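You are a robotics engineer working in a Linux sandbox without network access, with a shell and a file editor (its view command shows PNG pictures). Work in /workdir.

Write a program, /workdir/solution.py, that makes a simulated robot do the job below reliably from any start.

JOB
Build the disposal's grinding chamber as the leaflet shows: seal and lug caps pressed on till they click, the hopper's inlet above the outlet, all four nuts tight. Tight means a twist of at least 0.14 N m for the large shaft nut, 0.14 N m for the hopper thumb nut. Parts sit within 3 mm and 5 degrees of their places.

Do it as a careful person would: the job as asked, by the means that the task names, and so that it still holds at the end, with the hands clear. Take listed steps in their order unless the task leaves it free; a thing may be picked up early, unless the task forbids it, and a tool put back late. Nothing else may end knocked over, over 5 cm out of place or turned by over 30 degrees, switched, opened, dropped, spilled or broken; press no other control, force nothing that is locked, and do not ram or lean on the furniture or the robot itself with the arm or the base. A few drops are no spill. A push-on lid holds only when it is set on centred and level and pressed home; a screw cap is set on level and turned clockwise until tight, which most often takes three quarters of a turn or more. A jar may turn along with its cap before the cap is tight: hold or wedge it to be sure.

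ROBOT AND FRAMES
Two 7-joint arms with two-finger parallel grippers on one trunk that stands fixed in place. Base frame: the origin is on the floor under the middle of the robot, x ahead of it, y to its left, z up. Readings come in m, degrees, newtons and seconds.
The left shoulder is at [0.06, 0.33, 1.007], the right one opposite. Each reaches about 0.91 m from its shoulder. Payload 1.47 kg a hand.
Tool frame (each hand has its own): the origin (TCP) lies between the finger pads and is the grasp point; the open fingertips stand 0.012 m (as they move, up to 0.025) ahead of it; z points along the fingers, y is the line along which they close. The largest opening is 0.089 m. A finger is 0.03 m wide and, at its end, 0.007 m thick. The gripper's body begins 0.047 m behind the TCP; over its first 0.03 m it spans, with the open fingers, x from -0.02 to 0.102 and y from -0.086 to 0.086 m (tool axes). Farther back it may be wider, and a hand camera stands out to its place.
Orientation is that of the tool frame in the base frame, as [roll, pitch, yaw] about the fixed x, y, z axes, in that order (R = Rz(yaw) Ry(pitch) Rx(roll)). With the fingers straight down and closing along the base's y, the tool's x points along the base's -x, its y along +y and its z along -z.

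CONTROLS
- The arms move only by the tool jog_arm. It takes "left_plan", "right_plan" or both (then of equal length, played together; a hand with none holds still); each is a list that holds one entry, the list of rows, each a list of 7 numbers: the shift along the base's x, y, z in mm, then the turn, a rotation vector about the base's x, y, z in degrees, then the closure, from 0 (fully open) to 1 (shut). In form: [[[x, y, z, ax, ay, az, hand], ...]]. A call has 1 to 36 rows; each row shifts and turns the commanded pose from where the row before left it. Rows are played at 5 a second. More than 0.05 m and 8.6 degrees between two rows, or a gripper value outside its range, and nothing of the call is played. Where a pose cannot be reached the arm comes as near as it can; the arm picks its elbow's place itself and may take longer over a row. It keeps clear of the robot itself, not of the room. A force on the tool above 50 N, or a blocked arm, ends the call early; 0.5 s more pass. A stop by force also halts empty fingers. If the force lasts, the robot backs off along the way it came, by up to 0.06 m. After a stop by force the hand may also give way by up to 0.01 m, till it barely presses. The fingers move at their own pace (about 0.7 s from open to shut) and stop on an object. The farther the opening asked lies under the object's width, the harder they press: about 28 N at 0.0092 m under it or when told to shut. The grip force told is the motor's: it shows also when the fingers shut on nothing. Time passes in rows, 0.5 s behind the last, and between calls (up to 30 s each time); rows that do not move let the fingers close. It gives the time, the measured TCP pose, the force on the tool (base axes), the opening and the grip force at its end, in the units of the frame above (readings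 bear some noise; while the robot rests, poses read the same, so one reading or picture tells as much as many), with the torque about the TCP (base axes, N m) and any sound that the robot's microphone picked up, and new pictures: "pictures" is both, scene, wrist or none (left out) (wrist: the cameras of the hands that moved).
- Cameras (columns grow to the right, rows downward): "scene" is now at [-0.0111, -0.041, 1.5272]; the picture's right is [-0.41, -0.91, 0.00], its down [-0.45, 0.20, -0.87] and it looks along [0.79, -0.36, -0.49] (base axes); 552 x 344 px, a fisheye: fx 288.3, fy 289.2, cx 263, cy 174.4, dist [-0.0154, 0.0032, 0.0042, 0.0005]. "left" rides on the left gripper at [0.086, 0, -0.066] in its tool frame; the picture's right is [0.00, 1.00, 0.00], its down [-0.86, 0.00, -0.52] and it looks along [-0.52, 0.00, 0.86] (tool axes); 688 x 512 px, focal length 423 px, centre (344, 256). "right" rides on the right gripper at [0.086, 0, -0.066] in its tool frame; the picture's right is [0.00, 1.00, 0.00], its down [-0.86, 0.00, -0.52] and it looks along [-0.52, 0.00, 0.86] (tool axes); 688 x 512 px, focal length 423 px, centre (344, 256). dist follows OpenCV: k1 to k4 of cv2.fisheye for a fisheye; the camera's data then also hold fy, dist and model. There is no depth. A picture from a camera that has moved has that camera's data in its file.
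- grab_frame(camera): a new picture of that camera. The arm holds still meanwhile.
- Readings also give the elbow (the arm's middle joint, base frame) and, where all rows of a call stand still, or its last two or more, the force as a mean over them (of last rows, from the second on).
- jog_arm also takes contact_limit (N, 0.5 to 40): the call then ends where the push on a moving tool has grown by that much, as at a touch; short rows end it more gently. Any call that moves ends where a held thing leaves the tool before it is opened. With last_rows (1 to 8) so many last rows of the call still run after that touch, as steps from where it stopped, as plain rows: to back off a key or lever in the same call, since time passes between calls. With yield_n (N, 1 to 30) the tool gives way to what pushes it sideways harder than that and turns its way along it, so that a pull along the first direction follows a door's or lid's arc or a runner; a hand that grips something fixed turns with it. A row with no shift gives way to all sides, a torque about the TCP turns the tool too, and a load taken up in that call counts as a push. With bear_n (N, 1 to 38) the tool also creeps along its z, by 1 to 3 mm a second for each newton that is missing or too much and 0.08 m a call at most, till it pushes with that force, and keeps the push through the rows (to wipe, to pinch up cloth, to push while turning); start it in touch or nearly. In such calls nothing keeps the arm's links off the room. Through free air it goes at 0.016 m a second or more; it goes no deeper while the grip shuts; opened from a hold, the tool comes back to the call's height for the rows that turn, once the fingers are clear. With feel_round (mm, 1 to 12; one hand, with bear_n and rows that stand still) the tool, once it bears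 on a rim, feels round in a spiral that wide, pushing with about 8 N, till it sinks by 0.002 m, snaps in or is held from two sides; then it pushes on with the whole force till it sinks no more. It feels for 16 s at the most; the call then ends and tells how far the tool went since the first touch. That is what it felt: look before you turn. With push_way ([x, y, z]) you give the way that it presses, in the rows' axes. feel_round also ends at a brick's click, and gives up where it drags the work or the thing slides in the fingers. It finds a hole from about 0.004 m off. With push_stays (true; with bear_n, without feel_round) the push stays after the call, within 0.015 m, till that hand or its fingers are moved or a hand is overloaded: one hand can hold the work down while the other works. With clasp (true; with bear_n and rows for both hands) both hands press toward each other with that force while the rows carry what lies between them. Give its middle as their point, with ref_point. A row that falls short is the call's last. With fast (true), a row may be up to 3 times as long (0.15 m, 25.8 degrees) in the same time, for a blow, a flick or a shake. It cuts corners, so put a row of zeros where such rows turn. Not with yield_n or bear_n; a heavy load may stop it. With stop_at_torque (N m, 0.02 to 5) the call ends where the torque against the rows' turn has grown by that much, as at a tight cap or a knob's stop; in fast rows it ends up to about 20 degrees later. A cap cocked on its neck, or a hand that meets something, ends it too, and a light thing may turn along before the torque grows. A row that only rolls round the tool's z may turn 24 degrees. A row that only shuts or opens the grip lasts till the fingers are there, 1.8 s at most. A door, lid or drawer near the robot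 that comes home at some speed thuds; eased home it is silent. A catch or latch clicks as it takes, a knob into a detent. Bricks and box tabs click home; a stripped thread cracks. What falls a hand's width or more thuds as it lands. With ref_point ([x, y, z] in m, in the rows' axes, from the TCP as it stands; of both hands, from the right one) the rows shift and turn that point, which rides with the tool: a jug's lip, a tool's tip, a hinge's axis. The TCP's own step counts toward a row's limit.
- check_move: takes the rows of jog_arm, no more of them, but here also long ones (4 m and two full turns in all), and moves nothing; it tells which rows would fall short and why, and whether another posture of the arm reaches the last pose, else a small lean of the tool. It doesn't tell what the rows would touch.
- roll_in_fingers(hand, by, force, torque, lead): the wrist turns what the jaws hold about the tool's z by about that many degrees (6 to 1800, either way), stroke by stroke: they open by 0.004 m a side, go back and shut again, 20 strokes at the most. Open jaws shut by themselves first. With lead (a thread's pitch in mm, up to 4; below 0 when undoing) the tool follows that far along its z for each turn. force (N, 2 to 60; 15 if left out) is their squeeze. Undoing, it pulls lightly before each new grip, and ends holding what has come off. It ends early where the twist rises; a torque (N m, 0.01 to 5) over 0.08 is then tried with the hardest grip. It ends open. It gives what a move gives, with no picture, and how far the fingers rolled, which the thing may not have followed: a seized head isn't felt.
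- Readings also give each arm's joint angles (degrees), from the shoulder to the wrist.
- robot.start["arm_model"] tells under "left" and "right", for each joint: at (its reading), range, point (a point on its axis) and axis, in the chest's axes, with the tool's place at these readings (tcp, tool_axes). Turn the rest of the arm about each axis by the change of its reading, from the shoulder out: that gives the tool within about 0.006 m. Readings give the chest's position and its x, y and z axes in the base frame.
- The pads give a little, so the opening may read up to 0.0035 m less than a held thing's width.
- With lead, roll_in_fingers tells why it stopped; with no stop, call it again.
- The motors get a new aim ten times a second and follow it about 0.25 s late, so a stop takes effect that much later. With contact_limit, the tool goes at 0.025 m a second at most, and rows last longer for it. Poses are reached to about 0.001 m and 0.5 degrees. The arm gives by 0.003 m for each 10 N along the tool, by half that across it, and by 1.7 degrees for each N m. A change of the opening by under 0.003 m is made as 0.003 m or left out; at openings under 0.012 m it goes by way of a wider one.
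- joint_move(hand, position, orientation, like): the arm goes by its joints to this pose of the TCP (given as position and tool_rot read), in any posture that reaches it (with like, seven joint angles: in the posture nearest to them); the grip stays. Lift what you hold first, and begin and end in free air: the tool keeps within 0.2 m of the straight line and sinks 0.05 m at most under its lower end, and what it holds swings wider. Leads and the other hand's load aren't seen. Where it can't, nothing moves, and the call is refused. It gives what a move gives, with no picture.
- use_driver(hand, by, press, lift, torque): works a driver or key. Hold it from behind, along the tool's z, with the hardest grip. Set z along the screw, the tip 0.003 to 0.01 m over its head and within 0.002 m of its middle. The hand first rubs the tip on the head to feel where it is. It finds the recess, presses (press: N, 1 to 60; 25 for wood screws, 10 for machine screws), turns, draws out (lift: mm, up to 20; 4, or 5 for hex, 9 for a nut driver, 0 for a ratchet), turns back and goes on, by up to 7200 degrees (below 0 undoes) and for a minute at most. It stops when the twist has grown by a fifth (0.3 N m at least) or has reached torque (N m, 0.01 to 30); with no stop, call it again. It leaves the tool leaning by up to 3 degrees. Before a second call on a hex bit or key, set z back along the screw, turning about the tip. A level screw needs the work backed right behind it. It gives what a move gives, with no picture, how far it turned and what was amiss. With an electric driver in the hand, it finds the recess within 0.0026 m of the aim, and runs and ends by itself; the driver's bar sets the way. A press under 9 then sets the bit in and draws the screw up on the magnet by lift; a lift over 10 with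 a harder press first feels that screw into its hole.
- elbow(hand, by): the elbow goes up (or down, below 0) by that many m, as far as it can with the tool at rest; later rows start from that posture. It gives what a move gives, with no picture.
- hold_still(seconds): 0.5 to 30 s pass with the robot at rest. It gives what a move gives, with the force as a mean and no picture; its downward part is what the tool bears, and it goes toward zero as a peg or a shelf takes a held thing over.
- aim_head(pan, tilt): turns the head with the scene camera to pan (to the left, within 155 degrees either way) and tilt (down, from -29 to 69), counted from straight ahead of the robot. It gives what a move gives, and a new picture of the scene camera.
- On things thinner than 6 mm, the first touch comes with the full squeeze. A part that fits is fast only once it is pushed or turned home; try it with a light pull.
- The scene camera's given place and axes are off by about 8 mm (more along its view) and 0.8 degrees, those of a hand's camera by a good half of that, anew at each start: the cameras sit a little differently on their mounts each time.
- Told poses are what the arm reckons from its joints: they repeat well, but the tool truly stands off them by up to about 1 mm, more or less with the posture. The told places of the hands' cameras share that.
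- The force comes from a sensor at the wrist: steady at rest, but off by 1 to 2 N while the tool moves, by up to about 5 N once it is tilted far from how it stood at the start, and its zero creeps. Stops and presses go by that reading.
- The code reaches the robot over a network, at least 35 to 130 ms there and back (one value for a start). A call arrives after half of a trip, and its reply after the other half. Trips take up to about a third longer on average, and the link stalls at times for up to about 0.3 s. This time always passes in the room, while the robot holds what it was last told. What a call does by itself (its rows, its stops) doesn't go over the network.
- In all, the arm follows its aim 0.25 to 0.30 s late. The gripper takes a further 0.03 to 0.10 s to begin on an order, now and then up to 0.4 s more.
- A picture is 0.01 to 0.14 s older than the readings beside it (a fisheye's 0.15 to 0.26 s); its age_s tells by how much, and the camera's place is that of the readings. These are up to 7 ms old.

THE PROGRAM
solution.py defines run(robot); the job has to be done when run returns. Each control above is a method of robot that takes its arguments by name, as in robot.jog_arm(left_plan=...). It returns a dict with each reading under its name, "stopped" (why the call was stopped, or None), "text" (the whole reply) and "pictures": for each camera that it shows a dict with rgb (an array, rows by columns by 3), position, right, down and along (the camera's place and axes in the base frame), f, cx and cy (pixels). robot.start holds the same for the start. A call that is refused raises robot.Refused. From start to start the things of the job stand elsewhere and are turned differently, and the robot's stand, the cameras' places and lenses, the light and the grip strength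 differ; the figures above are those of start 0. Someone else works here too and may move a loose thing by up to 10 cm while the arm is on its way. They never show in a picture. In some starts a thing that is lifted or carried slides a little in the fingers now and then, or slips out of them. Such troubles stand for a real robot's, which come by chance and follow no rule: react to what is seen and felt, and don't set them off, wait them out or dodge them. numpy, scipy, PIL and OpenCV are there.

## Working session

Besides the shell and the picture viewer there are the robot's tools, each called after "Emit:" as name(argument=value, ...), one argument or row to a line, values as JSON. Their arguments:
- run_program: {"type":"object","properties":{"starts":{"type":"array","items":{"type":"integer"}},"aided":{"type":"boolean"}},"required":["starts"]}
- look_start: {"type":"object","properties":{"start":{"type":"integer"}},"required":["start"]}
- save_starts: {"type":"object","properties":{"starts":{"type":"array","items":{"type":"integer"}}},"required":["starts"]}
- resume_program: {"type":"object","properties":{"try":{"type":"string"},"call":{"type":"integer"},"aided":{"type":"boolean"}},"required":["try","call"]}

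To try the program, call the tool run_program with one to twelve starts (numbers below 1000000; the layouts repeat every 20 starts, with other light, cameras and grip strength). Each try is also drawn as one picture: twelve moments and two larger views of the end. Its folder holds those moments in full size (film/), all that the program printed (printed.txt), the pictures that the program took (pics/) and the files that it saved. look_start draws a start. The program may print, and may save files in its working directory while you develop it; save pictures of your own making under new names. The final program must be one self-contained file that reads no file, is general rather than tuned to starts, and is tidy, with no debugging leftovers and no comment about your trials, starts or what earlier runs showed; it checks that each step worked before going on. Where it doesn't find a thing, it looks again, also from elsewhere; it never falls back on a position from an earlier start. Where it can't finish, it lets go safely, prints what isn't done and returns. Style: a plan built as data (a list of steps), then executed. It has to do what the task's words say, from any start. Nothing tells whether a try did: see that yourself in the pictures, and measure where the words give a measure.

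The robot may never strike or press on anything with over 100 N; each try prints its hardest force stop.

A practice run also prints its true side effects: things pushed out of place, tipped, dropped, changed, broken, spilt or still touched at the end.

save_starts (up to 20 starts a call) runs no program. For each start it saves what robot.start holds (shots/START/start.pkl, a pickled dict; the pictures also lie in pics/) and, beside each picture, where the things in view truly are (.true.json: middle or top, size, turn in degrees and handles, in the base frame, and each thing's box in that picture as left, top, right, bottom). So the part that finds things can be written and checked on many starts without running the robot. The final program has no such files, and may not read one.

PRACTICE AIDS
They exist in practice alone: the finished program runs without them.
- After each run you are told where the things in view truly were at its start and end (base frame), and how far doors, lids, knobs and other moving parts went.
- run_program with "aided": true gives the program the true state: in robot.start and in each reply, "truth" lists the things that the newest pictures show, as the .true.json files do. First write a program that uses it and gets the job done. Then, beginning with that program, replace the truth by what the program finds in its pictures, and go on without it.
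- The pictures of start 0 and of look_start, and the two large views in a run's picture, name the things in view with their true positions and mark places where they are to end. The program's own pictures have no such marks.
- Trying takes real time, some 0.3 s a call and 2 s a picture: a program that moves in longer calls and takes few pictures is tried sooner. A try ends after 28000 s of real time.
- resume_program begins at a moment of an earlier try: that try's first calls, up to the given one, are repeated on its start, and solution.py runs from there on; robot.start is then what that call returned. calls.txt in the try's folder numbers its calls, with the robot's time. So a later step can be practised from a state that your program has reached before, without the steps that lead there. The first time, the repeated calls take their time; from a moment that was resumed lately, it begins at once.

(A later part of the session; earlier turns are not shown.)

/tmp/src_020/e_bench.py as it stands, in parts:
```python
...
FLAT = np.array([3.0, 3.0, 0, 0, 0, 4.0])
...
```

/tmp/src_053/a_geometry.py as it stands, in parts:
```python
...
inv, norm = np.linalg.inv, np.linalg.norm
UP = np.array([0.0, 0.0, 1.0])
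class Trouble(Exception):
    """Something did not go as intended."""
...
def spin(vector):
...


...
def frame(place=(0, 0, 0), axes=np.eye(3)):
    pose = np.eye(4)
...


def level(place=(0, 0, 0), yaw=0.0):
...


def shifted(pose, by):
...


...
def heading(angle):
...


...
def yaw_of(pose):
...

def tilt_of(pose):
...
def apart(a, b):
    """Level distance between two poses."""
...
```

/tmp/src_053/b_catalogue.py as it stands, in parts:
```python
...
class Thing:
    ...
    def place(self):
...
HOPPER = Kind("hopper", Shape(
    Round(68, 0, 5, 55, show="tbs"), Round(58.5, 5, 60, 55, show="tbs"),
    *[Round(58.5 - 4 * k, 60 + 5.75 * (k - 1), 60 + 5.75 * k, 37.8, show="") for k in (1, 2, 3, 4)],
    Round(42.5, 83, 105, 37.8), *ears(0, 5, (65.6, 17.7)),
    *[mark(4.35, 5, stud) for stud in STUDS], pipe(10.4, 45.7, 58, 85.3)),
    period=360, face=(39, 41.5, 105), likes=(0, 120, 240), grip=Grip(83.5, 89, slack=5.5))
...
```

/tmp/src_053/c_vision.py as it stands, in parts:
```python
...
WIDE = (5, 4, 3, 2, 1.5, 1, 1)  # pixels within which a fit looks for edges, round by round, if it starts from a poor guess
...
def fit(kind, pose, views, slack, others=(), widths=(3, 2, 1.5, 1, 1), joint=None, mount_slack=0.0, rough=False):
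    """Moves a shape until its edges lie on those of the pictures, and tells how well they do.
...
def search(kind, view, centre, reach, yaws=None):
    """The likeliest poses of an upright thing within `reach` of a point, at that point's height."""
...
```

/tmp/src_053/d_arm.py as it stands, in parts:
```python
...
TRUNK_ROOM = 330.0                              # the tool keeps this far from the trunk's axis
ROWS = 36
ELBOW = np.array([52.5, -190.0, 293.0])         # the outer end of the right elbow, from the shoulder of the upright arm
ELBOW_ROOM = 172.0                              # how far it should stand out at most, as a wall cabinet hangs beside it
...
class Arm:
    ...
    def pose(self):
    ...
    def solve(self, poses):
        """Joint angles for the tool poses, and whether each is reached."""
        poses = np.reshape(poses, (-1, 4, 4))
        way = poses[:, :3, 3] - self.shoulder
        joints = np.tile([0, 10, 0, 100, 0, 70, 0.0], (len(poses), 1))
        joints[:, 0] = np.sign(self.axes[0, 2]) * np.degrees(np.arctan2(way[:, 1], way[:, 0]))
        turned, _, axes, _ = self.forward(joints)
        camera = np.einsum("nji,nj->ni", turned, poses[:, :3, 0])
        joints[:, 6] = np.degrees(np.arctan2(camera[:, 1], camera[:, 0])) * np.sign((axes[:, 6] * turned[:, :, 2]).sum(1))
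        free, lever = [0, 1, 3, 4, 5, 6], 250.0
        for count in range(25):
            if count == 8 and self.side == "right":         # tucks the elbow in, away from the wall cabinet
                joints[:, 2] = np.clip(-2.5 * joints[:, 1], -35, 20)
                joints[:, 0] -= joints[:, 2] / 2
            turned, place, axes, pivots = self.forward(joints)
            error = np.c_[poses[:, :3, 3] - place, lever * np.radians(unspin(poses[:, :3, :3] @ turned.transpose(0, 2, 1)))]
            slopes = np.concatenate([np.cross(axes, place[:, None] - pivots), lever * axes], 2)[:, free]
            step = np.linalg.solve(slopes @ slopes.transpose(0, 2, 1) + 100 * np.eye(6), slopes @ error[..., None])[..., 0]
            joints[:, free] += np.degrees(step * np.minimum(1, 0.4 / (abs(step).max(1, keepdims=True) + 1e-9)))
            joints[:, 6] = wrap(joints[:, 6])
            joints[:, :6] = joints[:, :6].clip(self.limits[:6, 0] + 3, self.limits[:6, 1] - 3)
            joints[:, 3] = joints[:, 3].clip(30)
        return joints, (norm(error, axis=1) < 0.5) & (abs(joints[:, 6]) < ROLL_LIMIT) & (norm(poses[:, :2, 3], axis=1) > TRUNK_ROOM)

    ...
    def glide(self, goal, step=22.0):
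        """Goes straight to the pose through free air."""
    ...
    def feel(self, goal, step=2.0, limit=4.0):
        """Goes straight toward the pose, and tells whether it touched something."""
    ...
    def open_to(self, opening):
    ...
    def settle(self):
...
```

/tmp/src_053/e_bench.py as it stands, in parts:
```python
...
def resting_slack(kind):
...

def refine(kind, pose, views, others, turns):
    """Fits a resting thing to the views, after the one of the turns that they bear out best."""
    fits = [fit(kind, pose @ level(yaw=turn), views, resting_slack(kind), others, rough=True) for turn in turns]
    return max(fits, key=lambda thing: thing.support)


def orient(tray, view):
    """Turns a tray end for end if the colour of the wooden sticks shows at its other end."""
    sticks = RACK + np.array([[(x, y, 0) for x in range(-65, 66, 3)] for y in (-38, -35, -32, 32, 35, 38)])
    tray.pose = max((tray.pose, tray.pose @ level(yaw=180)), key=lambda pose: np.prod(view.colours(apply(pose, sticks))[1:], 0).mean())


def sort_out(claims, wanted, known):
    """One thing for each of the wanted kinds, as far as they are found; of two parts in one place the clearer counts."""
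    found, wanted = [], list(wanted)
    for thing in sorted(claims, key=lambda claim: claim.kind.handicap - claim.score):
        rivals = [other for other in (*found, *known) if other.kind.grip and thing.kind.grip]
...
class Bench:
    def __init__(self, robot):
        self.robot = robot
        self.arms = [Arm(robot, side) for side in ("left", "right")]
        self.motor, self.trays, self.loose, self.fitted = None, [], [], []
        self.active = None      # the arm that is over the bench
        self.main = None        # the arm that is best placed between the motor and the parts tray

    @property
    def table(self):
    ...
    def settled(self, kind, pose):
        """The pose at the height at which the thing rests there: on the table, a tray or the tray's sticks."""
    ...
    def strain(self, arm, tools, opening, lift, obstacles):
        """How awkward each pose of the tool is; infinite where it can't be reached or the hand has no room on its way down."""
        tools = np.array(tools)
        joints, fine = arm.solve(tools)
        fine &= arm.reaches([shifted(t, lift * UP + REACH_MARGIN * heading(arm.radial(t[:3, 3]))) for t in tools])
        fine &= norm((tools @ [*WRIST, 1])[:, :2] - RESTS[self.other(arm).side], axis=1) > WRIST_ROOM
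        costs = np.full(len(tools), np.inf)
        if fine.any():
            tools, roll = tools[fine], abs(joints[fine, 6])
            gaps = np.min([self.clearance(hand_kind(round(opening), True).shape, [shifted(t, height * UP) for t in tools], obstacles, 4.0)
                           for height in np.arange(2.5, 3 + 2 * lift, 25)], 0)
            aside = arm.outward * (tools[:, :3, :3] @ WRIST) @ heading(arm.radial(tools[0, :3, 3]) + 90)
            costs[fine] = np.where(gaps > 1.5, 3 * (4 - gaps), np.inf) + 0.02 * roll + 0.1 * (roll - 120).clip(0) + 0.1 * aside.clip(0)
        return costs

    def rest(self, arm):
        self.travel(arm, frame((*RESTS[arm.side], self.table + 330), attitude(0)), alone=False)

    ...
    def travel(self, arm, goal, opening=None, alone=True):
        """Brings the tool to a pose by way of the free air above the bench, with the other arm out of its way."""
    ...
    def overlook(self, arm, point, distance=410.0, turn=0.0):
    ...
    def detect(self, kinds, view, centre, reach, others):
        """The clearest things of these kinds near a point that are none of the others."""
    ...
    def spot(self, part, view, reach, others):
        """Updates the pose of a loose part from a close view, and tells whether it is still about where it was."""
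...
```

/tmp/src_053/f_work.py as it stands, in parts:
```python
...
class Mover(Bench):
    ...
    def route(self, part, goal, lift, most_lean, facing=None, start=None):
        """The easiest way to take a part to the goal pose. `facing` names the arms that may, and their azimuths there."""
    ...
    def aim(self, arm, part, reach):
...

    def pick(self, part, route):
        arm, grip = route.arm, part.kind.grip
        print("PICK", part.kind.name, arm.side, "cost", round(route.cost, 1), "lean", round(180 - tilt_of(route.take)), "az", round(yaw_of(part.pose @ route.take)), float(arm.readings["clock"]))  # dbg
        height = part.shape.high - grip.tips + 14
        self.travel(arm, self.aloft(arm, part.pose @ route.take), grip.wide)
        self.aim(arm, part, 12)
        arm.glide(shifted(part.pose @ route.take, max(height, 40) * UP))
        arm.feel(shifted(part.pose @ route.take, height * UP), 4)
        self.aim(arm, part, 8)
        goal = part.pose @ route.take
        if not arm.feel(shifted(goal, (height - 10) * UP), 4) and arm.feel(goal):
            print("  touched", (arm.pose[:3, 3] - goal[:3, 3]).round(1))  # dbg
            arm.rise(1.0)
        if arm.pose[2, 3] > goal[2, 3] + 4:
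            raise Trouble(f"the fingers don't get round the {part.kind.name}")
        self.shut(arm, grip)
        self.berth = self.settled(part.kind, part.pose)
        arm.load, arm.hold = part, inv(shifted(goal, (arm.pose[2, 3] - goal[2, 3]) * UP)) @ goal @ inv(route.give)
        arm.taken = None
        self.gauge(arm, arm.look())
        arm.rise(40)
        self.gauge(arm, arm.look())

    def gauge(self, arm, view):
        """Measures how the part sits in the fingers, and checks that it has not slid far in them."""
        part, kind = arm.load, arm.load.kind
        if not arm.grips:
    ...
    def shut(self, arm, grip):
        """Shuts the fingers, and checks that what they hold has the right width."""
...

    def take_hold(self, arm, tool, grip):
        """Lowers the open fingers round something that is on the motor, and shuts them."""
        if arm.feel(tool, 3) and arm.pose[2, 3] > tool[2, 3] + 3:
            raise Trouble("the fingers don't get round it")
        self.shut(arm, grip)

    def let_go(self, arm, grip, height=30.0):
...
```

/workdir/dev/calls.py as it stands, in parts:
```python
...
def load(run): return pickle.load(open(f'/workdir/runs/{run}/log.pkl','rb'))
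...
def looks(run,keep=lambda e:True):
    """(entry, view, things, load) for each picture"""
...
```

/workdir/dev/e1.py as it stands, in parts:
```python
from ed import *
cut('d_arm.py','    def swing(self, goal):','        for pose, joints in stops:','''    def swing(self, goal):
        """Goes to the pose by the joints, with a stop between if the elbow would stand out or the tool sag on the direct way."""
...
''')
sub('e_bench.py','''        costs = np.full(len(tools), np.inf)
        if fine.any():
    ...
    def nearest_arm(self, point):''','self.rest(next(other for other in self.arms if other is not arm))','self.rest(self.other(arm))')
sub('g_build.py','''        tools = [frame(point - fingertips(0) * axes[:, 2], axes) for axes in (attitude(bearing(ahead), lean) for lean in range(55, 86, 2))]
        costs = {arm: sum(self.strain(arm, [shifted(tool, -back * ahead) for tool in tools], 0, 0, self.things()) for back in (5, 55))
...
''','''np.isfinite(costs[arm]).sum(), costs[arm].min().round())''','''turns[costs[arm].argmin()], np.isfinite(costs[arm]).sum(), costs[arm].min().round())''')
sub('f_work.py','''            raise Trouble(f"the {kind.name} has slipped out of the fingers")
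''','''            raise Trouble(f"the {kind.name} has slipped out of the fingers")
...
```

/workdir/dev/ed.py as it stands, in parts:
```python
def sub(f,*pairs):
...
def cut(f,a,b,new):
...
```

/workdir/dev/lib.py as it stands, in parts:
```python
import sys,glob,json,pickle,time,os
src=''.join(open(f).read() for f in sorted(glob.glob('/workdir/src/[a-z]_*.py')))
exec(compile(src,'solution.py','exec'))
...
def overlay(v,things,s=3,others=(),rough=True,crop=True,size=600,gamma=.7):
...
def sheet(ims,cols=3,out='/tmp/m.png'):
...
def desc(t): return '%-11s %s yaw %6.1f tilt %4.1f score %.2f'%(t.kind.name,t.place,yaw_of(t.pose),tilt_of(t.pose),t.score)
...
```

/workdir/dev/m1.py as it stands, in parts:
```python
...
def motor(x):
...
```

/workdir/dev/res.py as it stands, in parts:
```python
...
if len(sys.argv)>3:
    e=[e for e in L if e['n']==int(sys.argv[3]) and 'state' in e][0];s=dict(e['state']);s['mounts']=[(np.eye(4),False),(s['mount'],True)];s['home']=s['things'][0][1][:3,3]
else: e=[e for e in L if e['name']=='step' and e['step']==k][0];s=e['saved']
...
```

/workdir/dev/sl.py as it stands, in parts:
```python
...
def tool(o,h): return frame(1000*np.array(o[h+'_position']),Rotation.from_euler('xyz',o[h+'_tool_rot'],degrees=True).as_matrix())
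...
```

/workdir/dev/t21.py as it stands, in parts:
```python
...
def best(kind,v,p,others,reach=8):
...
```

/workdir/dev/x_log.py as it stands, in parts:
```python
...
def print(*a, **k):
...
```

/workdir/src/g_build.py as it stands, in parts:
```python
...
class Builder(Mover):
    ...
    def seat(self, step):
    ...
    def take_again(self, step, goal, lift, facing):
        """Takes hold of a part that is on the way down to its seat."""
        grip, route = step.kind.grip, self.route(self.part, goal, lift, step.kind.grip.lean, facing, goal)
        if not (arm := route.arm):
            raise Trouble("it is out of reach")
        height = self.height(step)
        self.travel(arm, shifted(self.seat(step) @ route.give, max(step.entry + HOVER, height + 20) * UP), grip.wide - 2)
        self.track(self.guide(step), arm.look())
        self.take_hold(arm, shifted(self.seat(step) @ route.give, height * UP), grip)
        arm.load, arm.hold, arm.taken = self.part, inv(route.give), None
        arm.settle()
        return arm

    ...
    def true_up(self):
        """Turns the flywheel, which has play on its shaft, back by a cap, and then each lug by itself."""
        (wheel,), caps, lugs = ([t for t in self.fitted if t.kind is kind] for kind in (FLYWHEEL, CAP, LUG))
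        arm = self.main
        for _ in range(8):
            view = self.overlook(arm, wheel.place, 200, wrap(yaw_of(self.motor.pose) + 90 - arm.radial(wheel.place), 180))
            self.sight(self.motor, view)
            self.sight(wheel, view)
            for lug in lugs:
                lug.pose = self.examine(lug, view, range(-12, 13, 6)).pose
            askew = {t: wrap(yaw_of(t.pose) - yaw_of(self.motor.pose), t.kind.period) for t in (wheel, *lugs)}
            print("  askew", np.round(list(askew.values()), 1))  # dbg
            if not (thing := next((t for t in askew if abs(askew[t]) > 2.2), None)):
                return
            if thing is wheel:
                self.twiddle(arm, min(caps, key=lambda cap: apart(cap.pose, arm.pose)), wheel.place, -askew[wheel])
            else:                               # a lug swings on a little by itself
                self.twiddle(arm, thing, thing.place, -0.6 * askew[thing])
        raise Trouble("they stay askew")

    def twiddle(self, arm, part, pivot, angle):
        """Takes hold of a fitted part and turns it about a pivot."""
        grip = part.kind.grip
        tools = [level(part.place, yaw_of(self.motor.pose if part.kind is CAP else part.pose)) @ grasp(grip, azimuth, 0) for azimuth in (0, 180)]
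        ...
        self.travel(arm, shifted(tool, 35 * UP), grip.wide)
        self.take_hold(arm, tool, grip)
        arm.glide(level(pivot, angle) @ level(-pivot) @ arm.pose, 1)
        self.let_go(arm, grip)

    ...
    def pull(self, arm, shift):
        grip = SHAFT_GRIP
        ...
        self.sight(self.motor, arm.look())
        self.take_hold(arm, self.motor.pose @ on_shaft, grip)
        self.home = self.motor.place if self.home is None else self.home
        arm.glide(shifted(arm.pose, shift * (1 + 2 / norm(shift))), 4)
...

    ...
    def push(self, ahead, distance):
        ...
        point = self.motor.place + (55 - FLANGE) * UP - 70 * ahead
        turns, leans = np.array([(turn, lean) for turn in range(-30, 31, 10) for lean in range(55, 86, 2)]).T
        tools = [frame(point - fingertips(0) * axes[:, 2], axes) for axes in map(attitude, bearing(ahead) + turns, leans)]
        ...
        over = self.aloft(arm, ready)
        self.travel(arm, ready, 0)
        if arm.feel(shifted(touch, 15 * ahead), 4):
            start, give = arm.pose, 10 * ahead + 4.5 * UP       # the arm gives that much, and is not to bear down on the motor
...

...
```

```bash
cd /workdir/dev; cp -r ../src /tmp/src_055; python3 - <<'E'
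from ed import *
sub('d_arm.py','''        joints = np.tile([0, 10, 0, 100, 0, 70, 0.0], (len(poses), 1))
''','''        joints = np.tile([0, 10, 0, 100, 0, 70, 0.0], (len(poses), 1))
        joints[poses[:, 2, 2] > -np.cos(np.radians(FLAT)), 5] = -50
''','''ROWS = 36
''','''FLAT = 56.0                                     # beyond this lean of the tool the wrist bends up, and does not turn over
ROWS = 36
''')
sub('e_bench.py','''    return max(fits, key=lambda thing: thing.support)

''','''    flat = max(fits, key=lambda thing: thing.support)
    if not (kind.big and kind.grip and 0.3 < flat.score < 0.7):
        return flat
    starts = [flat.pose @ frame(4 * UP, spin(4 * heading(angle))) for angle in range(0, 360, 60)]      # propped on a stick or a rim
    tilted = [fit(kind, start, views, [3, 3, 2, 3, 3, 3 * bool(kind.period)], others, WIDE, rough=True) for start in starts]
    return max([flat, *(t for t in tilted if t.score > flat.score + 0.15)], key=lambda thing: thing.support)

''',
'''        self.main = None        # the arm that is best placed between the motor and the parts tray
''','''        self.main = None        # the arm that is best placed between the motor and the parts tray
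        self.shunned = []       # poses of a tool in which it failed to take a part
''',
'for height in np.arange(2.5, 3 + 2 * lift, 25)], 0)','for height in np.arange(2.5, 3 + 2 * lift, 8)], 0)',
'''0.1 * aside.clip(0)
        return costs
''','''0.1 * aside.clip(0)
            failures = sum((norm(tools[:, :3, 3] - pose[:3, 3], axis=1) < 20) & (tools[:, :3, 0] @ pose[:3, 0] > 0.9) for pose in self.shunned)
            costs[fine] += np.where(failures < 2, 15 * failures, np.inf)
        return costs
''')
sub('f_work.py','''    def pick(self, part, route):
        arm, grip = route.arm, part.kind.grip
''','''    def approach(self, part, route):
        """Brings the open fingers round a loose part, and tells the pose that they aimed at."""
        arm, grip = route.arm, part.kind.grip
''','''        arm.feel(shifted(part.pose @ route.take, height * UP), 4)
        self.aim(arm, part, 8)
''','''        if arm.feel(shifted(part.pose @ route.take, height * UP), 4):
            raise Trouble(f"the hand has no room over the {part.kind.name}")
        self.aim(arm, part, 8)
''','''            raise Trouble(f"the fingers don't get round the {part.kind.name}")
        self.shut(arm, grip)
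''','''            raise Trouble(f"the fingers don't get round the {part.kind.name}")
        return goal

    def pick(self, part, route):
        arm = route.arm
        try:
            goal = self.approach(part, route)
            self.shut(arm, part.kind.grip)
        except Trouble:
            self.shunned.append(part.pose @ route.take)
            raise
''','''    def take_hold(self, arm, tool, grip):
        """Lowers the open fingers round something that is on the motor, and shuts them."""
        if arm.feel(tool, 3) and arm.pose[2, 3] > tool[2, 3] + 3:
            raise Trouble("the fingers don't get round it")
        self.shut(arm, grip)
''','''    def reach_round(self, arm, tool):
        """Lowers the open fingers round something that is on the motor."""
        if arm.feel(tool, 3) and arm.pose[2, 3] > tool[2, 3] + 3:
            raise Trouble("the fingers don't get round it")
''')
sub('g_build.py','''        self.take_hold(arm, shifted(self.seat(step) @ route.give, height * UP), grip)
''','''        self.reach_round(arm, shifted(self.seat(step) @ route.give, height * UP))
        self.shut(arm, grip)
''','''        self.take_hold(arm, self.motor.pose @ on_shaft, grip)
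''','''        self.reach_round(arm, self.motor.pose @ on_shaft)
        self.shut(arm, grip)
''','''        self.take_hold(arm, tool, grip)
        arm.glide(level(pivot, angle) @ level(-pivot) @ arm.pose, 1)
''','''        self.reach_round(arm, tool)
        for wider in (2.2, -1):
            arm.open_to(grip.width + wider)
        arm.settle()
        arm.glide(level(pivot, angle) @ level(-pivot) @ arm.pose, 1)
        arm.settle()
        arm.open_to(grip.width + 2.2)
''','''"""Takes hold of a fitted part and turns it about a pivot."""''','''"""Takes hold of a fitted part and turns it about a pivot; softly, as a jerk would swing the lugs."""''',
'''        for _ in range(8):
            view = self.overlook(arm, wheel''','''        for allowed in np.linspace(2.2, 4, 12):                 # the job allows 5
            view = self.overlook(arm, wheel''','abs(askew[t]) > 2.2','abs(askew[t]) > allowed','-0.6 * askew','-0.8 * askew',
'for lean in range(55, 86, 2)]','for lean in np.arange(FLAT + 1, 86, 2)]')
E
sed -i "s/s\['mounts'\]=\[(np.eye(4),False),(s\['mount'\],True)\];s\['home'\]=s\['things'\]\[0\]\[1\]\[:3,3\]/pass/" res.py; grep -n take_hold ../src/*.py mock.py; python3 - <<'E'
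from calls import *
import glob
# how often did the first feel of a pick stop early in the earlier runs?
for run in sorted(glob.glob('/workdir/runs/0[45]*')):
    if run.split('/')[-1][:3] not in('044','053','055'): continue
    L=load(run.split('/')[-1])
    for a,b,c in zip(L,L[1:],L[2:]):
        if 'state' in c and c['state']['where'][-2]=='aim' and a['name']=='jog_arm' and 'contact_limit' in a['args'] and a['reply']['stopped']: print(run[-12:],a['n'],a['reply']['stopped'][:60])
E
cat > t34.py <<'E'
from calls import *
import time
X=looks('055_start220',lambda e:e['n']>555)
b=Bench.__new__(Bench);ims=[]
for e,v,T,ld in X[:12]:
    w=e['state']['where'][-2]
    if not(w=='aim' or 'retrieve' in e['state']['where']): continue
    b.motor=T[0];b.trays=[t for t in T if 'tray' in t.kind.name];h=[t for t in T if t.kind is HOPPER][0];others=[t for t in T if t is not h];t0=time.time()
    if w=='aim': print(e['n'],'spot',b.spot(h,v,12,others),desc(h),round(time.time()-t0,1))
    else:
        f=b.detect([HOPPER]*2,v,b.settled(HOPPER,h.pose)[:3,3],150,others);print(e['n'],'find',[desc(t) for t in f],round(time.time()-t0,1));h=f[0]
    ims.append(overlay(v,[h],s=2,size=500))
sheet(ims[:3],3)
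E
python3 t34.py
```

```text
563 find ['hopper      [698.77 130.04 748.  ] yaw  -91.7 tilt  2.4 score 0.91'] 3.6
582 find ['hopper      [698.61 130.25 748.23] yaw  -91.8 tilt  2.2 score 0.90'] 3.5
601 find ['hopper      [699.01 130.13 748.24] yaw  -91.7 tilt  2.2 score 0.91'] 4.2
```

```bash
cd /workdir/dev; python3 - <<'E'
from calls import *
import glob
for run in sorted(glob.glob('/workdir/runs/0[345]*')):
    if run.split('/')[-1][:3] not in('038','044','053','055'): continue
    try: L=load(run.split('/')[-1])
    except Exception: continue
    o=[a['n'] for a,b,c in zip(L,L[1:],L[2:]) if 'state' in c and c['state']['where'][-1]=='aim' and a['name']=='jog_arm' and 'contact_limit' in a['args'] and a['reply']['stopped']]
    if o: print(run[-12:],o)
E
sed -i "s/\['where'\]\[-2\]/['where'][-1]/" t34.py; python3 t34.py
cat > t35.py <<'E'
# false tilts on level big parts?
from calls import *
b=Bench.__new__(Bench)
for run in sys.argv[1:]:
    out=[]
    for e,v,T,ld in looks(run,lambda e:e['state']['where'][-1]=='aim'):
        b.motor=T[0];b.trays=[t for t in T if 'tray' in t.kind.name];tool=e['state']['tool']
        h=min([t for t in T if t.kind.grip and t.place[2]<800],key=lambda t:apart(t.pose,tool)-t.kind.grip.offset)
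        if h.kind.big:
            S=sort_out([refine(h.kind,b.settled(h.kind,p),[v],[t for t in T if t is not h],(0,)) for p in search(h.kind,v,h.place,12,yaw_of(h.pose)+np.arange(-6,7,3)*bool(h.kind.period))],[h.kind],[])
            out.append(h.kind.name.split()[-1][:3]+(' %.2f'%S[0].score+(' TILT %.1f'%tilt_of(S[0].pose) if tilt_of(S[0].pose)>.1 else '') if S else ' none'))
    print(run,'; '.join(out),flush=True)
E
export OMP_NUM_THREADS=1; python3 t35.py 055_start222 055_start223 055_start224 055_start229 055_start231 > /tmp/a1.txt 2>&1 & python3 t35.py 055_start232 055_start233 055_start235 055_start237 053_start204 > /tmp/a2.txt 2>&1; wait; cat /tmp/a1.txt /tmp/a2.txt
```

```text
053_start214 [246]
055_start234 [318, 347, 376, 405, 434, 463, 492, 521]
563 find ['hopper      [698.77 130.04 748.  ] yaw  -91.7 tilt  2.4 score 0.91'] 4.6
  spot [ 0.19 -1.1   4.41] 0.1 0.86
571 spot True hopper      [698.81 129.81 748.13] yaw  -91.9 tilt  2.3 score 0.00 3.8
582 find ['hopper      [698.61 130.25 748.23] yaw  -91.8 tilt  2.2 score 0.90'] 4.0
  spot [-0.34 -1.35  3.95] 0.1 0.86
590 spot True hopper      [698.66 130.12 748.07] yaw  -91.8 tilt  2.3 score 0.00 2.4
601 find ['hopper      [699.01 130.13 748.24] yaw  -91.7 tilt  2.2 score 0.91'] 5.5
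  spot [-0.75 -1.2   4.  ] 0.1 0.85
609 spot True hopper      [698.62 130.05 748.15] yaw  -91.8 tilt  2.2 score 0.00 4.5
055_start222 fly 0.71 TILT 0.4; fly 0.86 TILT 0.3; rin 0.90; rin 0.89 TILT 0.2; gas 0.94; gas 0.78; hop 0.90; hop 0.90
055_start223 fly 0.83 TILT 0.5; fly 0.88; rin 0.92; rin 0.87; gas 0.94; gas 0.82; gas 0.97; gas 0.84; hop 0.91; hop 0.88 TILT 0.1
055_start224 fly 0.92 TILT 0.4; fly 0.91; rin 0.93 TILT 0.4; rin 0.94; rin 0.91 TILT 0.4; rin 0.94 TILT 0.3; gas 0.96; gas 0.78; hop 0.87 TILT 0.2; hop 0.90 TILT 0.2; hop 0.87 TILT 0.4; hop 0.87 TILT 0.3
055_start229 fly 0.88; fly 0.92; fly 0.89 TILT 0.2; fly 0.94; rin 0.90 TILT 0.5; rin 0.84 TILT 0.3; gas 0.94; gas 0.79; hop 0.89; hop 0.84 TILT 0.3
055_start231 fly 0.94 TILT 0.7; fly 0.93; rin 0.96 TILT 0.1; rin 0.93; gas 0.94; gas 0.84; hop 0.90; hop 0.87
055_start232 fly 0.77 TILT 0.2; fly 0.89; rin 0.77; gas 0.96; gas 0.84; hop 0.84 TILT 0.1; hop 0.86
055_start233 fly 0.83 TILT 0.3; fly 0.91; fly 0.84 TILT 0.5; fly 0.90; rin 0.79 TILT 0.2; gas 0.92; gas 0.83 TILT 0.4; hop 0.80 TILT 0.3; hop 0.81 TILT 0.3
055_start235 fly 0.90 TILT 0.1; fly 0.89; rin 0.93; rin 0.95 TILT 0.1; gas 0.94; gas 0.86; hop 0.87 TILT 0.1; hop 0.85 TILT 0.1
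055_start237 fly 0.81 TILT 0.5; fly 0.89 TILT 0.3; rin 0.90 TILT 0.3; rin 0.86; gas 0.92; gas 0.81 TILT 0.3; gas 0.93; gas 0.79 TILT 0.3; hop 0.80 TILT 0.2; hop 0.79; hop 0.81 TILT 0.3; hop 0.70
053_start204 fly 0.66 TILT 1.1; fly 0.76; rin 0.85 TILT 0.1; rin 0.84 TILT 0.1; gas 0.96; gas 0.71; hop 0.86; hop 0.91; hop 0.91; hop 0.86
```

```bash
cd /workdir/dev; python3 - <<'E'
from ed import *
sub('e_bench.py','if t.score > flat.score + 0.15)]','if tilt_of(t.pose) > 1.4 and t.score > max(0.65, flat.score + 0.15))]')
E
export OMP_NUM_THREADS=1; python3 t35.py 055_start222 055_start224 055_start229 055_start231 055_start220 > /tmp/a1.txt 2>&1 & python3 t35.py 055_start233 055_start237 053_start204 053_start206 > /tmp/a2.txt 2>&1; wait; cat /tmp/a1.txt /tmp/a2.txt | cut -c1-250; sed -n 60,100p mock.py
```

```text
055_start222 fly 0.70; fly 0.85; rin 0.90; rin 0.88; gas 0.94; gas 0.78; hop 0.90; hop 0.90
055_start224 fly 0.91; fly 0.91; rin 0.91 TILT 1.9; rin 0.94; rin 0.89; rin 0.89; gas 0.96; gas 0.78; hop 0.86; hop 0.87; hop 0.84; hop 0.83
055_start229 fly 0.88; fly 0.92; fly 0.88; fly 0.94; rin 0.89; rin 0.84; gas 0.94; gas 0.79; hop 0.89; hop 0.82
055_start231 fly 0.93; fly 0.93; rin 0.96; rin 0.93; gas 0.94; gas 0.84; hop 0.88; hop 0.87
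055_start220 fly 0.90; fly 0.87; rin 0.92; rin 0.90; gas 0.95; gas 0.70; hop 0.87; hop 0.82; hop 0.86 TILT 2.3; hop 0.86 TILT 2.3; hop 0.85 TILT 2.2; hop 0.85 TILT 2.3; hop 0.82 TILT 2.3; hop 0.86 TILT 2.2; hop 0.82 TILT 2.3; hop 0.85 TILT 2.3
055_start233 fly 0.82; fly 0.91; fly 0.82; fly 0.90; rin 0.78; gas 0.92; gas 0.77; hop 0.79; hop 0.80
055_start237 fly 0.77; fly 0.88; rin 0.90; rin 0.86; gas 0.92; gas 0.78; gas 0.93; gas 0.75; hop 0.77; hop 0.79; hop 0.78; hop 0.70
053_start204 fly 0.64; fly 0.76; rin 0.84; rin 0.83; gas 0.96; gas 0.71; hop 0.86; hop 0.91; hop 0.90; hop 0.86
053_start206 fly 0.67; fly 0.78; rin 0.90; rin 0.87; gas 0.91; gas 0.79; hop 0.82; hop 0.83
    def locate(s,arm,step): s.part.pose=s.seat(step);return True
    def shut(s,arm,grip): arm.open_to(grip.width-grip.squeeze)
    def calibrate(s,arm,t): arm.calibrated=True;print('   CALIBRATE',arm.side)
Arm.look=lambda s:None;Arm.grips=property(lambda s:True)
import builtins;P=builtins.print
def quiet(*a,**k):
    t=str(a[0]) if a else ''
    if t.startswith('PICK'): P(a[1].split()[-1]+':%s%d/%d'%(a[2][0],a[6],a[4]),end=' ')
    elif t.startswith(' stroke'): P('~%d'%a[1],end=' ')
    elif t.startswith(('   ','DRAW','While','RETURN')): P(*a,end='; ')
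builtins.print=quiet
def fuzz(n):
    g=np.random.default_rng(n);W=world(0);m=[t for t in W if t.kind is MOTOR][0];pt,ht=W[-2:];U=g.uniform
    mode=n//1000
    c=np.array([U(430,460) if g.random()<.15 else U(610,740),U(-150,20),861]);c[1]=U(-40,10) if c[0]<500 else c[1]
    a=U(-60,85)
    new={pt:level((c[0]+a,c[1]-U(265,330),740),-90+U(-7,7)),ht:level((c[0]+np.clip(a+U(-15,55),-10,90),c[1]+U(257,295),740),-90+U(-7,7))}
    for t in W[:-2]:
        if t is m: t.pose=level(c,U(-180,180))
        else: tr=ht if t.kind in(GASKET,HOPPER) else pt;t.pose=new[tr]@inv(tr.pose)@t.pose
    for t in new: t.pose=new[t]
    if mode>1:
        ang=(-1 if mode==2 else 1)*U(35,50);T=level((0,0,0),ang)@level((U(660,720)-c[0],U(-40,40)-c[1],0))
        for t in W: t.pose=T@t.pose
    return W
for n in map(int,sys.argv[1:]):
    r=Robot(n%20 if n<1000 else 0);b=r.b=Dry(r);W=world(n) if n<1000 else fuzz(n);b.motor=[t for t in W if t.kind is MOTOR][0];b.trays=W[-2:];b.loose=[t for t in W if t.kind.grip]
    b.main=b.nearest_arm(b.motor.place+145*heading(bearing(b.motor.place)-90));b.main.calibrated=True
    for t in b.trays: b.nearest_arm(t.place).calibrated=True
    t=time.time();P('\n==',n,b.motor.place[:2].round(),round(yaw_of(b.motor.pose)),*[(t.place-b.motor.place)[:2].round() for t in b.trays],end=' ')
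    try:
        for step in PLAN[3:]: b.cur=step;step.do(b)
    except Trouble as e: P('TROUBLE',step,e)
    except Exception: import traceback; P(traceback.format_exc())
    P(round(time.time()-t),'s','elbow',round(r.ey),'ups',r.ups,flush=True)
```

```bash
cd /workdir/dev; python3 - <<'E'
from ed import *
cut('e_bench.py','def refine(','def orient(','''def refine(kind, pose, views, others, turns):
    """Fits a resting thing to the views, after the one of the turns that they bear out best.

    A big part that matches poorly may lie propped on a stick or a rim; it then has to match much better.
    """
    fits = [fit(kind, pose @ level(yaw=turn), views, resting_slack(kind), others, rough=True) for turn in turns]
    flat = max(fits, key=lambda thing: thing.support)
    if not (kind.big and kind.grip and 0.3 < flat.score < 0.7):
        return flat
    starts = [flat.pose @ frame(4 * UP, spin(4 * heading(angle))) for angle in range(0, 360, 60)]
    fits = [fit(kind, start, views, [3, 3, 2, 3, 3, 3 * bool(kind.period)], others, WIDE, rough=True) for start in starts]
    propped = [replace(thing, score=thing.score - 0.2) for thing in fits if tilt_of(thing.pose) > 1.4]
    return max([flat, *propped], key=lambda thing: thing.score)


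''')
sub('g_build.py','''        self.travel(arm, ready, 0)
''','''        print("   joints", *arm.solve([over, ready, shifted(touch, distance * ahead)])[0].round().astype(int), (over - ready)[:3, 3].round())  # dbg
        self.travel(arm, ready, 0)
''')
E
export OMP_NUM_THREADS=1; (timeout 550 python3 mock.py 0 1 2 3 4 5 6 7 8 9 > /tmp/m1.txt 2>&1 &  timeout 550 python3 mock.py 10 11 12 13 14 15 17 18 19 > /tmp/m2.txt 2>&1; wait); cat /tmp/m1.txt /tmp/m2.txt | grep -v '^$' | sed 's/  */ /g; s/\[ /[/g; s/DRAW[^;]*;//; s/seal:r0.0 spacer:r0.0//' | cut -c1-480
```

```text
== 0 [666. -132.] -97 [18. -281.] [15. 295.]   flywheel:r10/12 nut:r0/1 ~114 lug:r0/3 lug:r0/3 cap:r0/1 cap:r0/1 ring:r0/2 gasket:l0/8 UNREACHABLE left [623.11 -131.4 1046.58] [41. 53. 0. 30. -5. 84. 19.]; UNREACHABLE left [623.11 -131.4 1046.58] [41. 53. 0. 30. -5. 84. 19.]; hopper:l15/21 nut:r0/7 ~72 nut:r0/11 ~72 nut:r0/4 ~68 RETURN [40. 0.6 0. ] -97.0; lean right 61 0.0 88 1.0; joints [34 -9 20 141 91 -42 -57] [84 43 -35 155 37 -52 29] [69 46 -35 140 27 -47 25] [0. 0. 237
== 1 [446. -23.] -93 [-40. -287.] [18. 289.]  flywheel:r0/2 nut:r0/1 ~114 lug:r0/2 lug:r0/2 cap:r0/1 cap:r0/1 ring:r0/1 gasket:l0/6 hopper:l0/6 nut:r0/7 ~72 nut:r0/2 ~68 nut:r0/6 ~48 9 s elbow -521 ups 17
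== 2 [672. 6.] -89 [8. -306.] [33. 257.]   flywheel:r5/7 nut:r0/1 ~114 lug:r0/3 lug:r0/3 cap:r0/1 cap:r0/1 ring:r0/2 gasket:l0/6 hopper:l5/11 nut:r0/1 ~68 nut:r0/5 ~68 nut:r0/7 ~68 RETURN [86.2 50.8 0. ] -89.0; lean right 61 0.0 64 2.0; joints [-14 -27 20 156 -68 -30 60] [60 44 -35 158 -9 -79 24] [56 49 -35 130 -13 -57 31] [0. 0. 237.]; 11 s elbow -520 ups 5
== 3 [678. -68.] -95 [13. -286.] [50. 278.]   flywheel:r10/12 nut:r0/1 ~114 lug:r0/3 lug:r0/3 cap:r0/1 cap:r0/1 ring:r0/2 gasket:l0/6 hopper:l10/16 nut:r0/4 ~72 nut:r0/8 ~72 nut:r0/3 ~64 RETURN [68.4 14.9 0. ] -95.0; lean right 61 0.0 80 1.0; joints [33 -16 20 148 82 -31 -54] [79 43 -35 158 21 -62 31] [65 47 -35 136 12 -50 28] [0. 0. 237.]; 8 s elbow -518 ups 4
== 4 [674. -76.] 103 [54. -289.] [74. 274.]   flywheel:r15/19 nut:r0/1 ~114 lug:r0/3 lug:r0/3 cap:r0/1 cap:r0/1 ring:r10/12 gasket:l0/7 hopper:l15/21 UNREACHABLE left [630.08 -88.34 1045.57] [37. 52. 0. 30. -1. 89. 4.]; UNREACHABLE left [630.08 -88.34 1045.57] [37. 52. 0. 30. -1. 89. 4.]; hopper:l10/20 nut:r0/8 ~24 nut:r0/5 ~72 nut:r0/2 ~68 RETURN [42.9 13.6 0. ] 103.0; lean right 61 0.0 78 1.0; joints [17 -22 20 157 40 -19 -23] [65 43 -35 156 6 -69 28] [58 47 -35 138 0 -56 2
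== 5 [618. -118.] -8 [68. -293.] [91. 271.]  flywheel:r10/11 nut:r0/1 ~114 lug:r0/1 lug:r0/1 cap:r0/0 cap:r0/0 ring:r0/1 gasket:l0/7 hopper:l20/36 nut:r0/6 ~72 nut:r0/10 ~28 nut:r0/0 ~68 11 s elbow -519 ups 4
== 6 [518. -473.] -54 [-177. -202.] [246. 154.]  flywheel:r0/0 nut:r0/1 ~114 lug:r0/2 lug:r0/2 cap:r0/0 cap:r0/0 ring:r0/1 gasket:r0/7 hopper:r10/21 nut:r0/7 ~72 nut:r0/8 ~24 nut:r0/4 ~72 9 s elbow -551 ups 7
== 7 [612. -136.] 9 [83. -280.] [76. 285.]  flywheel:r10/16 nut:r0/1 ~114 lug:r0/1 lug:r0/1 cap:r0/0 cap:r0/0 ring:r0/1 gasket:l0/7 hopper:l20/37 nut:r0/5 ~72 nut:r0/4 ~48 nut:r0/7 ~72 8 s elbow -514 ups 4
== 8 [453. -6.] -92 [-22. -321.] [-8. 270.]  flywheel:r0/2 nut:r0/1 ~114 lug:r0/2 lug:r0/2 cap:r0/1 cap:r0/1 ring:r0/1 gasket:l0/6 hopper:l0/6 nut:r0/0 ~68 nut:r0/9 ~72 nut:r0/6 ~44 8 s elbow -526 ups 19
== 9 [732. -107.] -85 [-10. -320.] [4. 264.]   flywheel:r20/23 nut:r0/1 ~114 lug:r0/3 lug:r0/2 cap:r0/1 cap:r0/1 ring:r0/3 gasket:l0/7 hopper:l15/21 nut:r0/3 ~72 nut:r0/5 ~68 nut:r0/2 ~68 RETURN [113.4 19.3 0. ] -85.0; lean right 61 0.0 76 1.0; joints [28 -20 20 152 80 -28 -52] [73 43 -35 160 18 -66 31] [56 49 -35 129 6 -48 29] [0. 0. 237.]; 8 s elbow -514 ups 4
== 10 [687. -76.] -96 [-7. -266.] [26. 278.]   flywheel:r5/7 nut:r0/1 ~114 lug:r0/3 lug:r0/3 cap:r0/1 cap:r0/1 ring:r0/2 gasket:l0/7 hopper:l10/16 nut:r0/3 ~72 nut:r0/7 ~72 nut:r0/2 ~64 RETURN [71.5 22.8 0. ] -96.0; lean right 61 0.0 71 1.0; joints [16 -27 20 162 34 -17 -17] [66 44 -35 159 6 -72 29] [57 47 -35 135 -1 -55 29] [0. 0. 237.]; 10 s elbow -568 ups 3
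== 11 [662. -14.] -107 [18. -330.] [24. 270.]   flywheel:r5/6 nut:r0/1 ~114 lug:r0/3 lug:r0/3 cap:r0/1 cap:r0/1 ring:r0/1 gasket:l0/6 hopper:l0/5 nut:r0/1 ~68 nut:r0/6 ~72 nut:r0/2 ~44 RETURN [62.2 18.8 0. ] -107.0; lean right 61 0.0 83 1.0; joints [36 -13 20 146 80 -31 -53] [82 43 -35 155 21 -60 30] [69 48 -35 134 12 -49 27] [0. 0. 237.]; 10 s elbow -525 ups 4
== 12 [687. -79.] -12 [30. -275.] [56. 295.]   flywheel:r15/19 nut:r0/1 ~114 lug:r0/2 lug:r0/1 cap:r0/0 cap:r0/0 ring:r0/2 gasket:l0/7 hopper:l20/34 nut:r0/8 ~72 nut:r0/8 ~24 nut:r0/4 ~72 RETURN [49. 9.9 0. ] -12.0; lean right 61 0.0 83 1.0; joints [28 -13 20 146 77 -30 -51] [74 43 -35 154 19 -61 29] [63 47 -35 135 11 -50 28] [0. 0. 237.]; 11 s elbow -502 ups 4
== 13 [700. -21.] 17 [19. -270.] [43. 286.]   flywheel:r15/21 nut:r0/1 ~114 lug:r0/1 lug:r0/1 cap:r0/0 cap:r0/0 ring:r0/2 gasket:l0/6 hopper:l15/29 nut:r0/6 ~72 nut:r0/7 ~52 nut:r0/1 ~68 RETURN [103.3 18.7 0. ] 17.0; lean right 61 0.0 90 1.0; joints [45 -7 17 140 90 -42 -57] [91 43 -35 153 36 -52 29] [69 51 -35 126 21 -41 25] [0. 0. 237.]; 10 s elbow -533 ups 3
== 14 [716. -27.] -167 [-58. -272.] [-7. 284.]   flywheel:r0/1 nut:r0/1 ~114 lug:r0/3 lug:r0/2 lug:r0/2 cap:r0/0 cap:r0/0 ring:r0/1 gasket:l0/6 hopper:l5/12 nut:r0/6 ~72 nut:r0/3 ~68 nut:r0/8 ~68 RETURN [144.7 9.8 0. ] -167.0; lean right 59 0.0 97 1.0; joints [66 -1 3 131 102 -52 -61] [103 43 -35 148 59 -40 19] [72 52 -35 120 36 -31 16] [0. 0. 237.]; 15 s elbow -525 ups 4
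== 15 [677. -61.] 8 [-13. -278.] [8. 266.]   flywheel:r0/0 nut:r0/1 ~114 lug:r0/1 lug:r0/1 cap:r0/0 cap:r0/0 ring:r0/1 gasket:l0/6 hopper:l10/23 nut:r0/9 ~72 nut:r0/5 ~44 nut:r0/4 ~72 RETURN [59.6 7.1 0. ] 8.0; lean right 61 0.0 90 1.0; joints [44 -6 14 139 90 -42 -57] [87 44 -35 152 36 -51 28] [71 48 -35 133 25 -44 25] [0. 0. 237.]; 12 s elbow -527 ups 4
== 17 [684. -34.] 86 [44. -301.] [89. 268.]   flywheel:r15/20 nut:r0/1 ~114 lug:r0/3 lug:r0/2 cap:r0/1 cap:r0/1 ring:r5/8 gasket:l0/6 hopper:l20/26 hopper:l5/15 nut:r0/8 ~48 nut:r0/4 ~72 nut:r0/6 ~72 RETURN [83.9 32.5 0. ] 86.0; lean right 61 0.0 71 1.0; joints [19 -27 20 162 31 -17 -15] [69 44 -35 159 6 -72 29] [59 48 -35 132 -2 -53 29] [0. 0. 237.]; 17 s elbow -496 ups 4
== 18 [660. -132.] -90 [21. -267.] [35. 278.]   flywheel:r5/9 nut:r0/1 ~114 lug:r0/3 lug:r0/3 cap:r0/1 cap:r0/1 ring:r0/2 gasket:l0/8 hopper:l20/26 nut:r0/1 ~68 nut:r0/12 ~72 nut:r0/2 ~68 RETURN [37.9 12.8 0. ] -90.0; lean right 61 0.0 64 1.0; joints [-23 -30 20 157 -68 -28 62] [53 44 -35 160 -5 -79 25] [50 45 -35 143 -8 -65 27] [0. 0. 237.]; 8 s elbow -523 ups 5
== 19 [632. -129.] -77 [-14. -292.] [21. 293.]   flywheel:r0/1 nut:r0/1 ~114 lug:r0/3 lug:r0/3 cap:r0/1 cap:r0/1 ring:r0/2 gasket:l0/7 hopper:l15/22 nut:r0/5 ~72 nut:r0/6 ~68 nut:r0/8 ~72 8 s elbow -529 ups 7
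```

```bash
cd /workdir/dev; export OMP_NUM_THREADS=1; H=545 python3 mock.py 10 4 6 | sed 's/  */ /g; s/\[ /[/g' | cut -c1-330; (timeout 400 python3 mock.py 1001 1002 1003 1004 1005 1006 1007 1008 > /tmp/m1.txt 2>&1 &  timeout 400 python3 mock.py 1009 1010 1011 1012 2001 2002 3001 3002 > /tmp/m2.txt 2>&1; wait); cat /tmp/m1.txt /tmp/m2.txt | grep -o '^== [0-9]*\|TROUBLE.*\|Error.*\|lean [lr].*\|CLOSE[^;]*\|LOW[^;]*' | sed 's/  */ /g; s/\[ /[/g' | cut -c1-200
```

```text
== 10 [687. -76.] -96 [-7. -266.] [26. 278.] DRAW [-71. -23. 0.] 8.0; 
 HOUSE [56. -568. 1268.] 0 [33. -28. -15. 126. -7. 81. -159.] [37. 52. -35. 46. 27. 88. -95.] [[393.0, -246.0, 1064.0], [687.0, -76.0, 968.0]]seal:r0/0 spacer:r0/0 flywheel:r5/7 nut:r0/1 ~114 lug:r0/3 lug:r0/3 cap:r0/1 cap:r0/1 ring:r0/2 gasket:l0/7 hopper:l10/16 nut:r0/3 ~72 nut:r0/7 ~72 nut:r0/2 ~64 RETURN [71.5 22.8 0. ] -96.

== 4 [674. -76.] 103 [54. -289.] [74. 274.] DRAW [-43. -14. 0.] 8.0; 
 HOUSE [52. -571. 1265.] 0 [33. -28. -15. 126. -7. 82. -159.] [40. 47. -35. 54. 25. 85. -95.] [[389.0, -250.0, 1069.0], [674.0, -76.0, 968.0]]seal:r0/0 spacer:r0/0 flywheel:r15/19 nut:r0/1 ~114 lug:r0/3 lug:r0/3 cap:r0/1 cap:r0/1 ring:r10/12 gasket:l0/7 hopper:l15/21 UNREACHABLE left [630.08 -88.34 1045.57] [37. 52. 0. 30. -1. 8

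== 6 [518. -473.] -54 [-177. -202.] [246. 154.] seal:r0/0 spacer:r0/0 flywheel:r0/0 nut:r0/1 ~114 lug:r0/2 lug:r0/2 cap:r0/0 cap:r0/0 ring:r0/1 gasket:r0/7 hopper:r10/21 nut:r0/7 ~72 nut:r0/8 ~24 nut:r0/4 ~72 7 s elbow -551 ups 7
== 1001
== 1002
lean right 61 0.0 81 1.0; joints [38 -16 20 148 84 -32 -55] [85 43 -35 158 23 -62 31] [69 47 -35 136 13 -50 27] [0. 0. 237.]; 10 s elbow -526 ups 4
== 1003
lean right 59 0.0 48 12.0; joints [-30 -16 20 145 -87 -42 63] [38 42 -35 153 -33 -79 16] [43 45 -35 137 -31 -66 26] [0. 0. 237.]; 17 s elbow -522 ups 5
== 1004
== 1005
== 1006
lean right 61 0.0 91 1.0; joints [41 -5 12 138 88 -41 -57] [81 44 -35 151 33 -52 28] [68 48 -35 134 24 -45 25] [0. 0. 237.]; 9 s elbow -529 ups 4
== 1007
== 1008
TROUBLE fitting a hopper the hopper is out of reach
== 1009
== 1010
== 1011
lean right 61 0.0 81 1.0; joints [27 -15 20 148 80 -30 -52] [73 43 -35 156 20 -62 30] [61 46 -35 138 12 -52 28] [0. 0. 237.]; 13 s elbow -527 ups 6
== 1012
TROUBLE fitting a hopper the hopper is out of reach
== 2001
== 2002
== 3001
== 3002
```

```bash
cd /workdir/dev; export OMP_NUM_THREADS=1; grep '== 1008\|== 1012' /tmp/m1.txt /tmp/m2.txt | sed 's/  */ /g' | cut -c1-330; mkdir -p /tmp/old && cp lib.py mock.py lay.py /tmp/old/ && sed -i "s#/workdir/src/#/tmp/src_055/#" /tmp/old/lib.py && cd /tmp/old && python3 mock.py 1008 1012 | sed 's/  */ /g' | cut -c1-330
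```

```text
/tmp/m1.txt:== 1008 [ 716. -113.] -46 [ 83. -329.] [ 90. 258.] DRAW [-92. -25. 0.] 8.0; seal:r0/0 spacer:r0/0 flywheel:r40/52 nut:r0/1 ~114 lug:r0/2 lug:r0/2 cap:r0/1 cap:r5/5 cap:r0/1 ring:r25/25 ring:r0/1 gasket:l0/7 TROUBLE fitting a hopper the hopper is out of reach
/tmp/m2.txt:== 1012 [ 711. -109.] 72 [ 65. -297.] [ 90. 262.] DRAW [-84. -33. 0.] 8.0; seal:r0/0 spacer:r0/0 flywheel:r30/38 nut:r0/1 ~114 lug:r0/2 lug:r0/2 cap:r0/1 cap:r0/1 ring:r20/20 ring:r0/1 gasket:l0/8 TROUBLE fitting a hopper the hopper is out of reach

== 1008 [ 716. -113.] -46 [ 83. -329.] [ 90. 258.] DRAW [-92. -25. 0.] 8.0; seal:r0/0 spacer:r0/0 flywheel:r40/52 nut:r0/1 ~114 lug:r0/2 lug:r0/2 cap:r0/1 cap:r5/5 cap:r0/1 ring:r25/25 ring:r0/1 gasket:l0/7 TROUBLE fitting a hopper the hopper is out of reach
18 s elbow -532 ups 2

== 1012 [ 711. -109.] 72 [ 65. -297.] [ 90. 262.] DRAW [-84. -33. 0.] 8.0; seal:r0/0 spacer:r0/0 flywheel:r30/38 nut:r0/1 ~114 lug:r0/2 lug:r0/2 cap:r0/1 cap:r0/1 ring:r20/20 ring:r0/1 gasket:l0/8 TROUBLE fitting a hopper the hopper is out of reach
14 s elbow -525 ups 2
```

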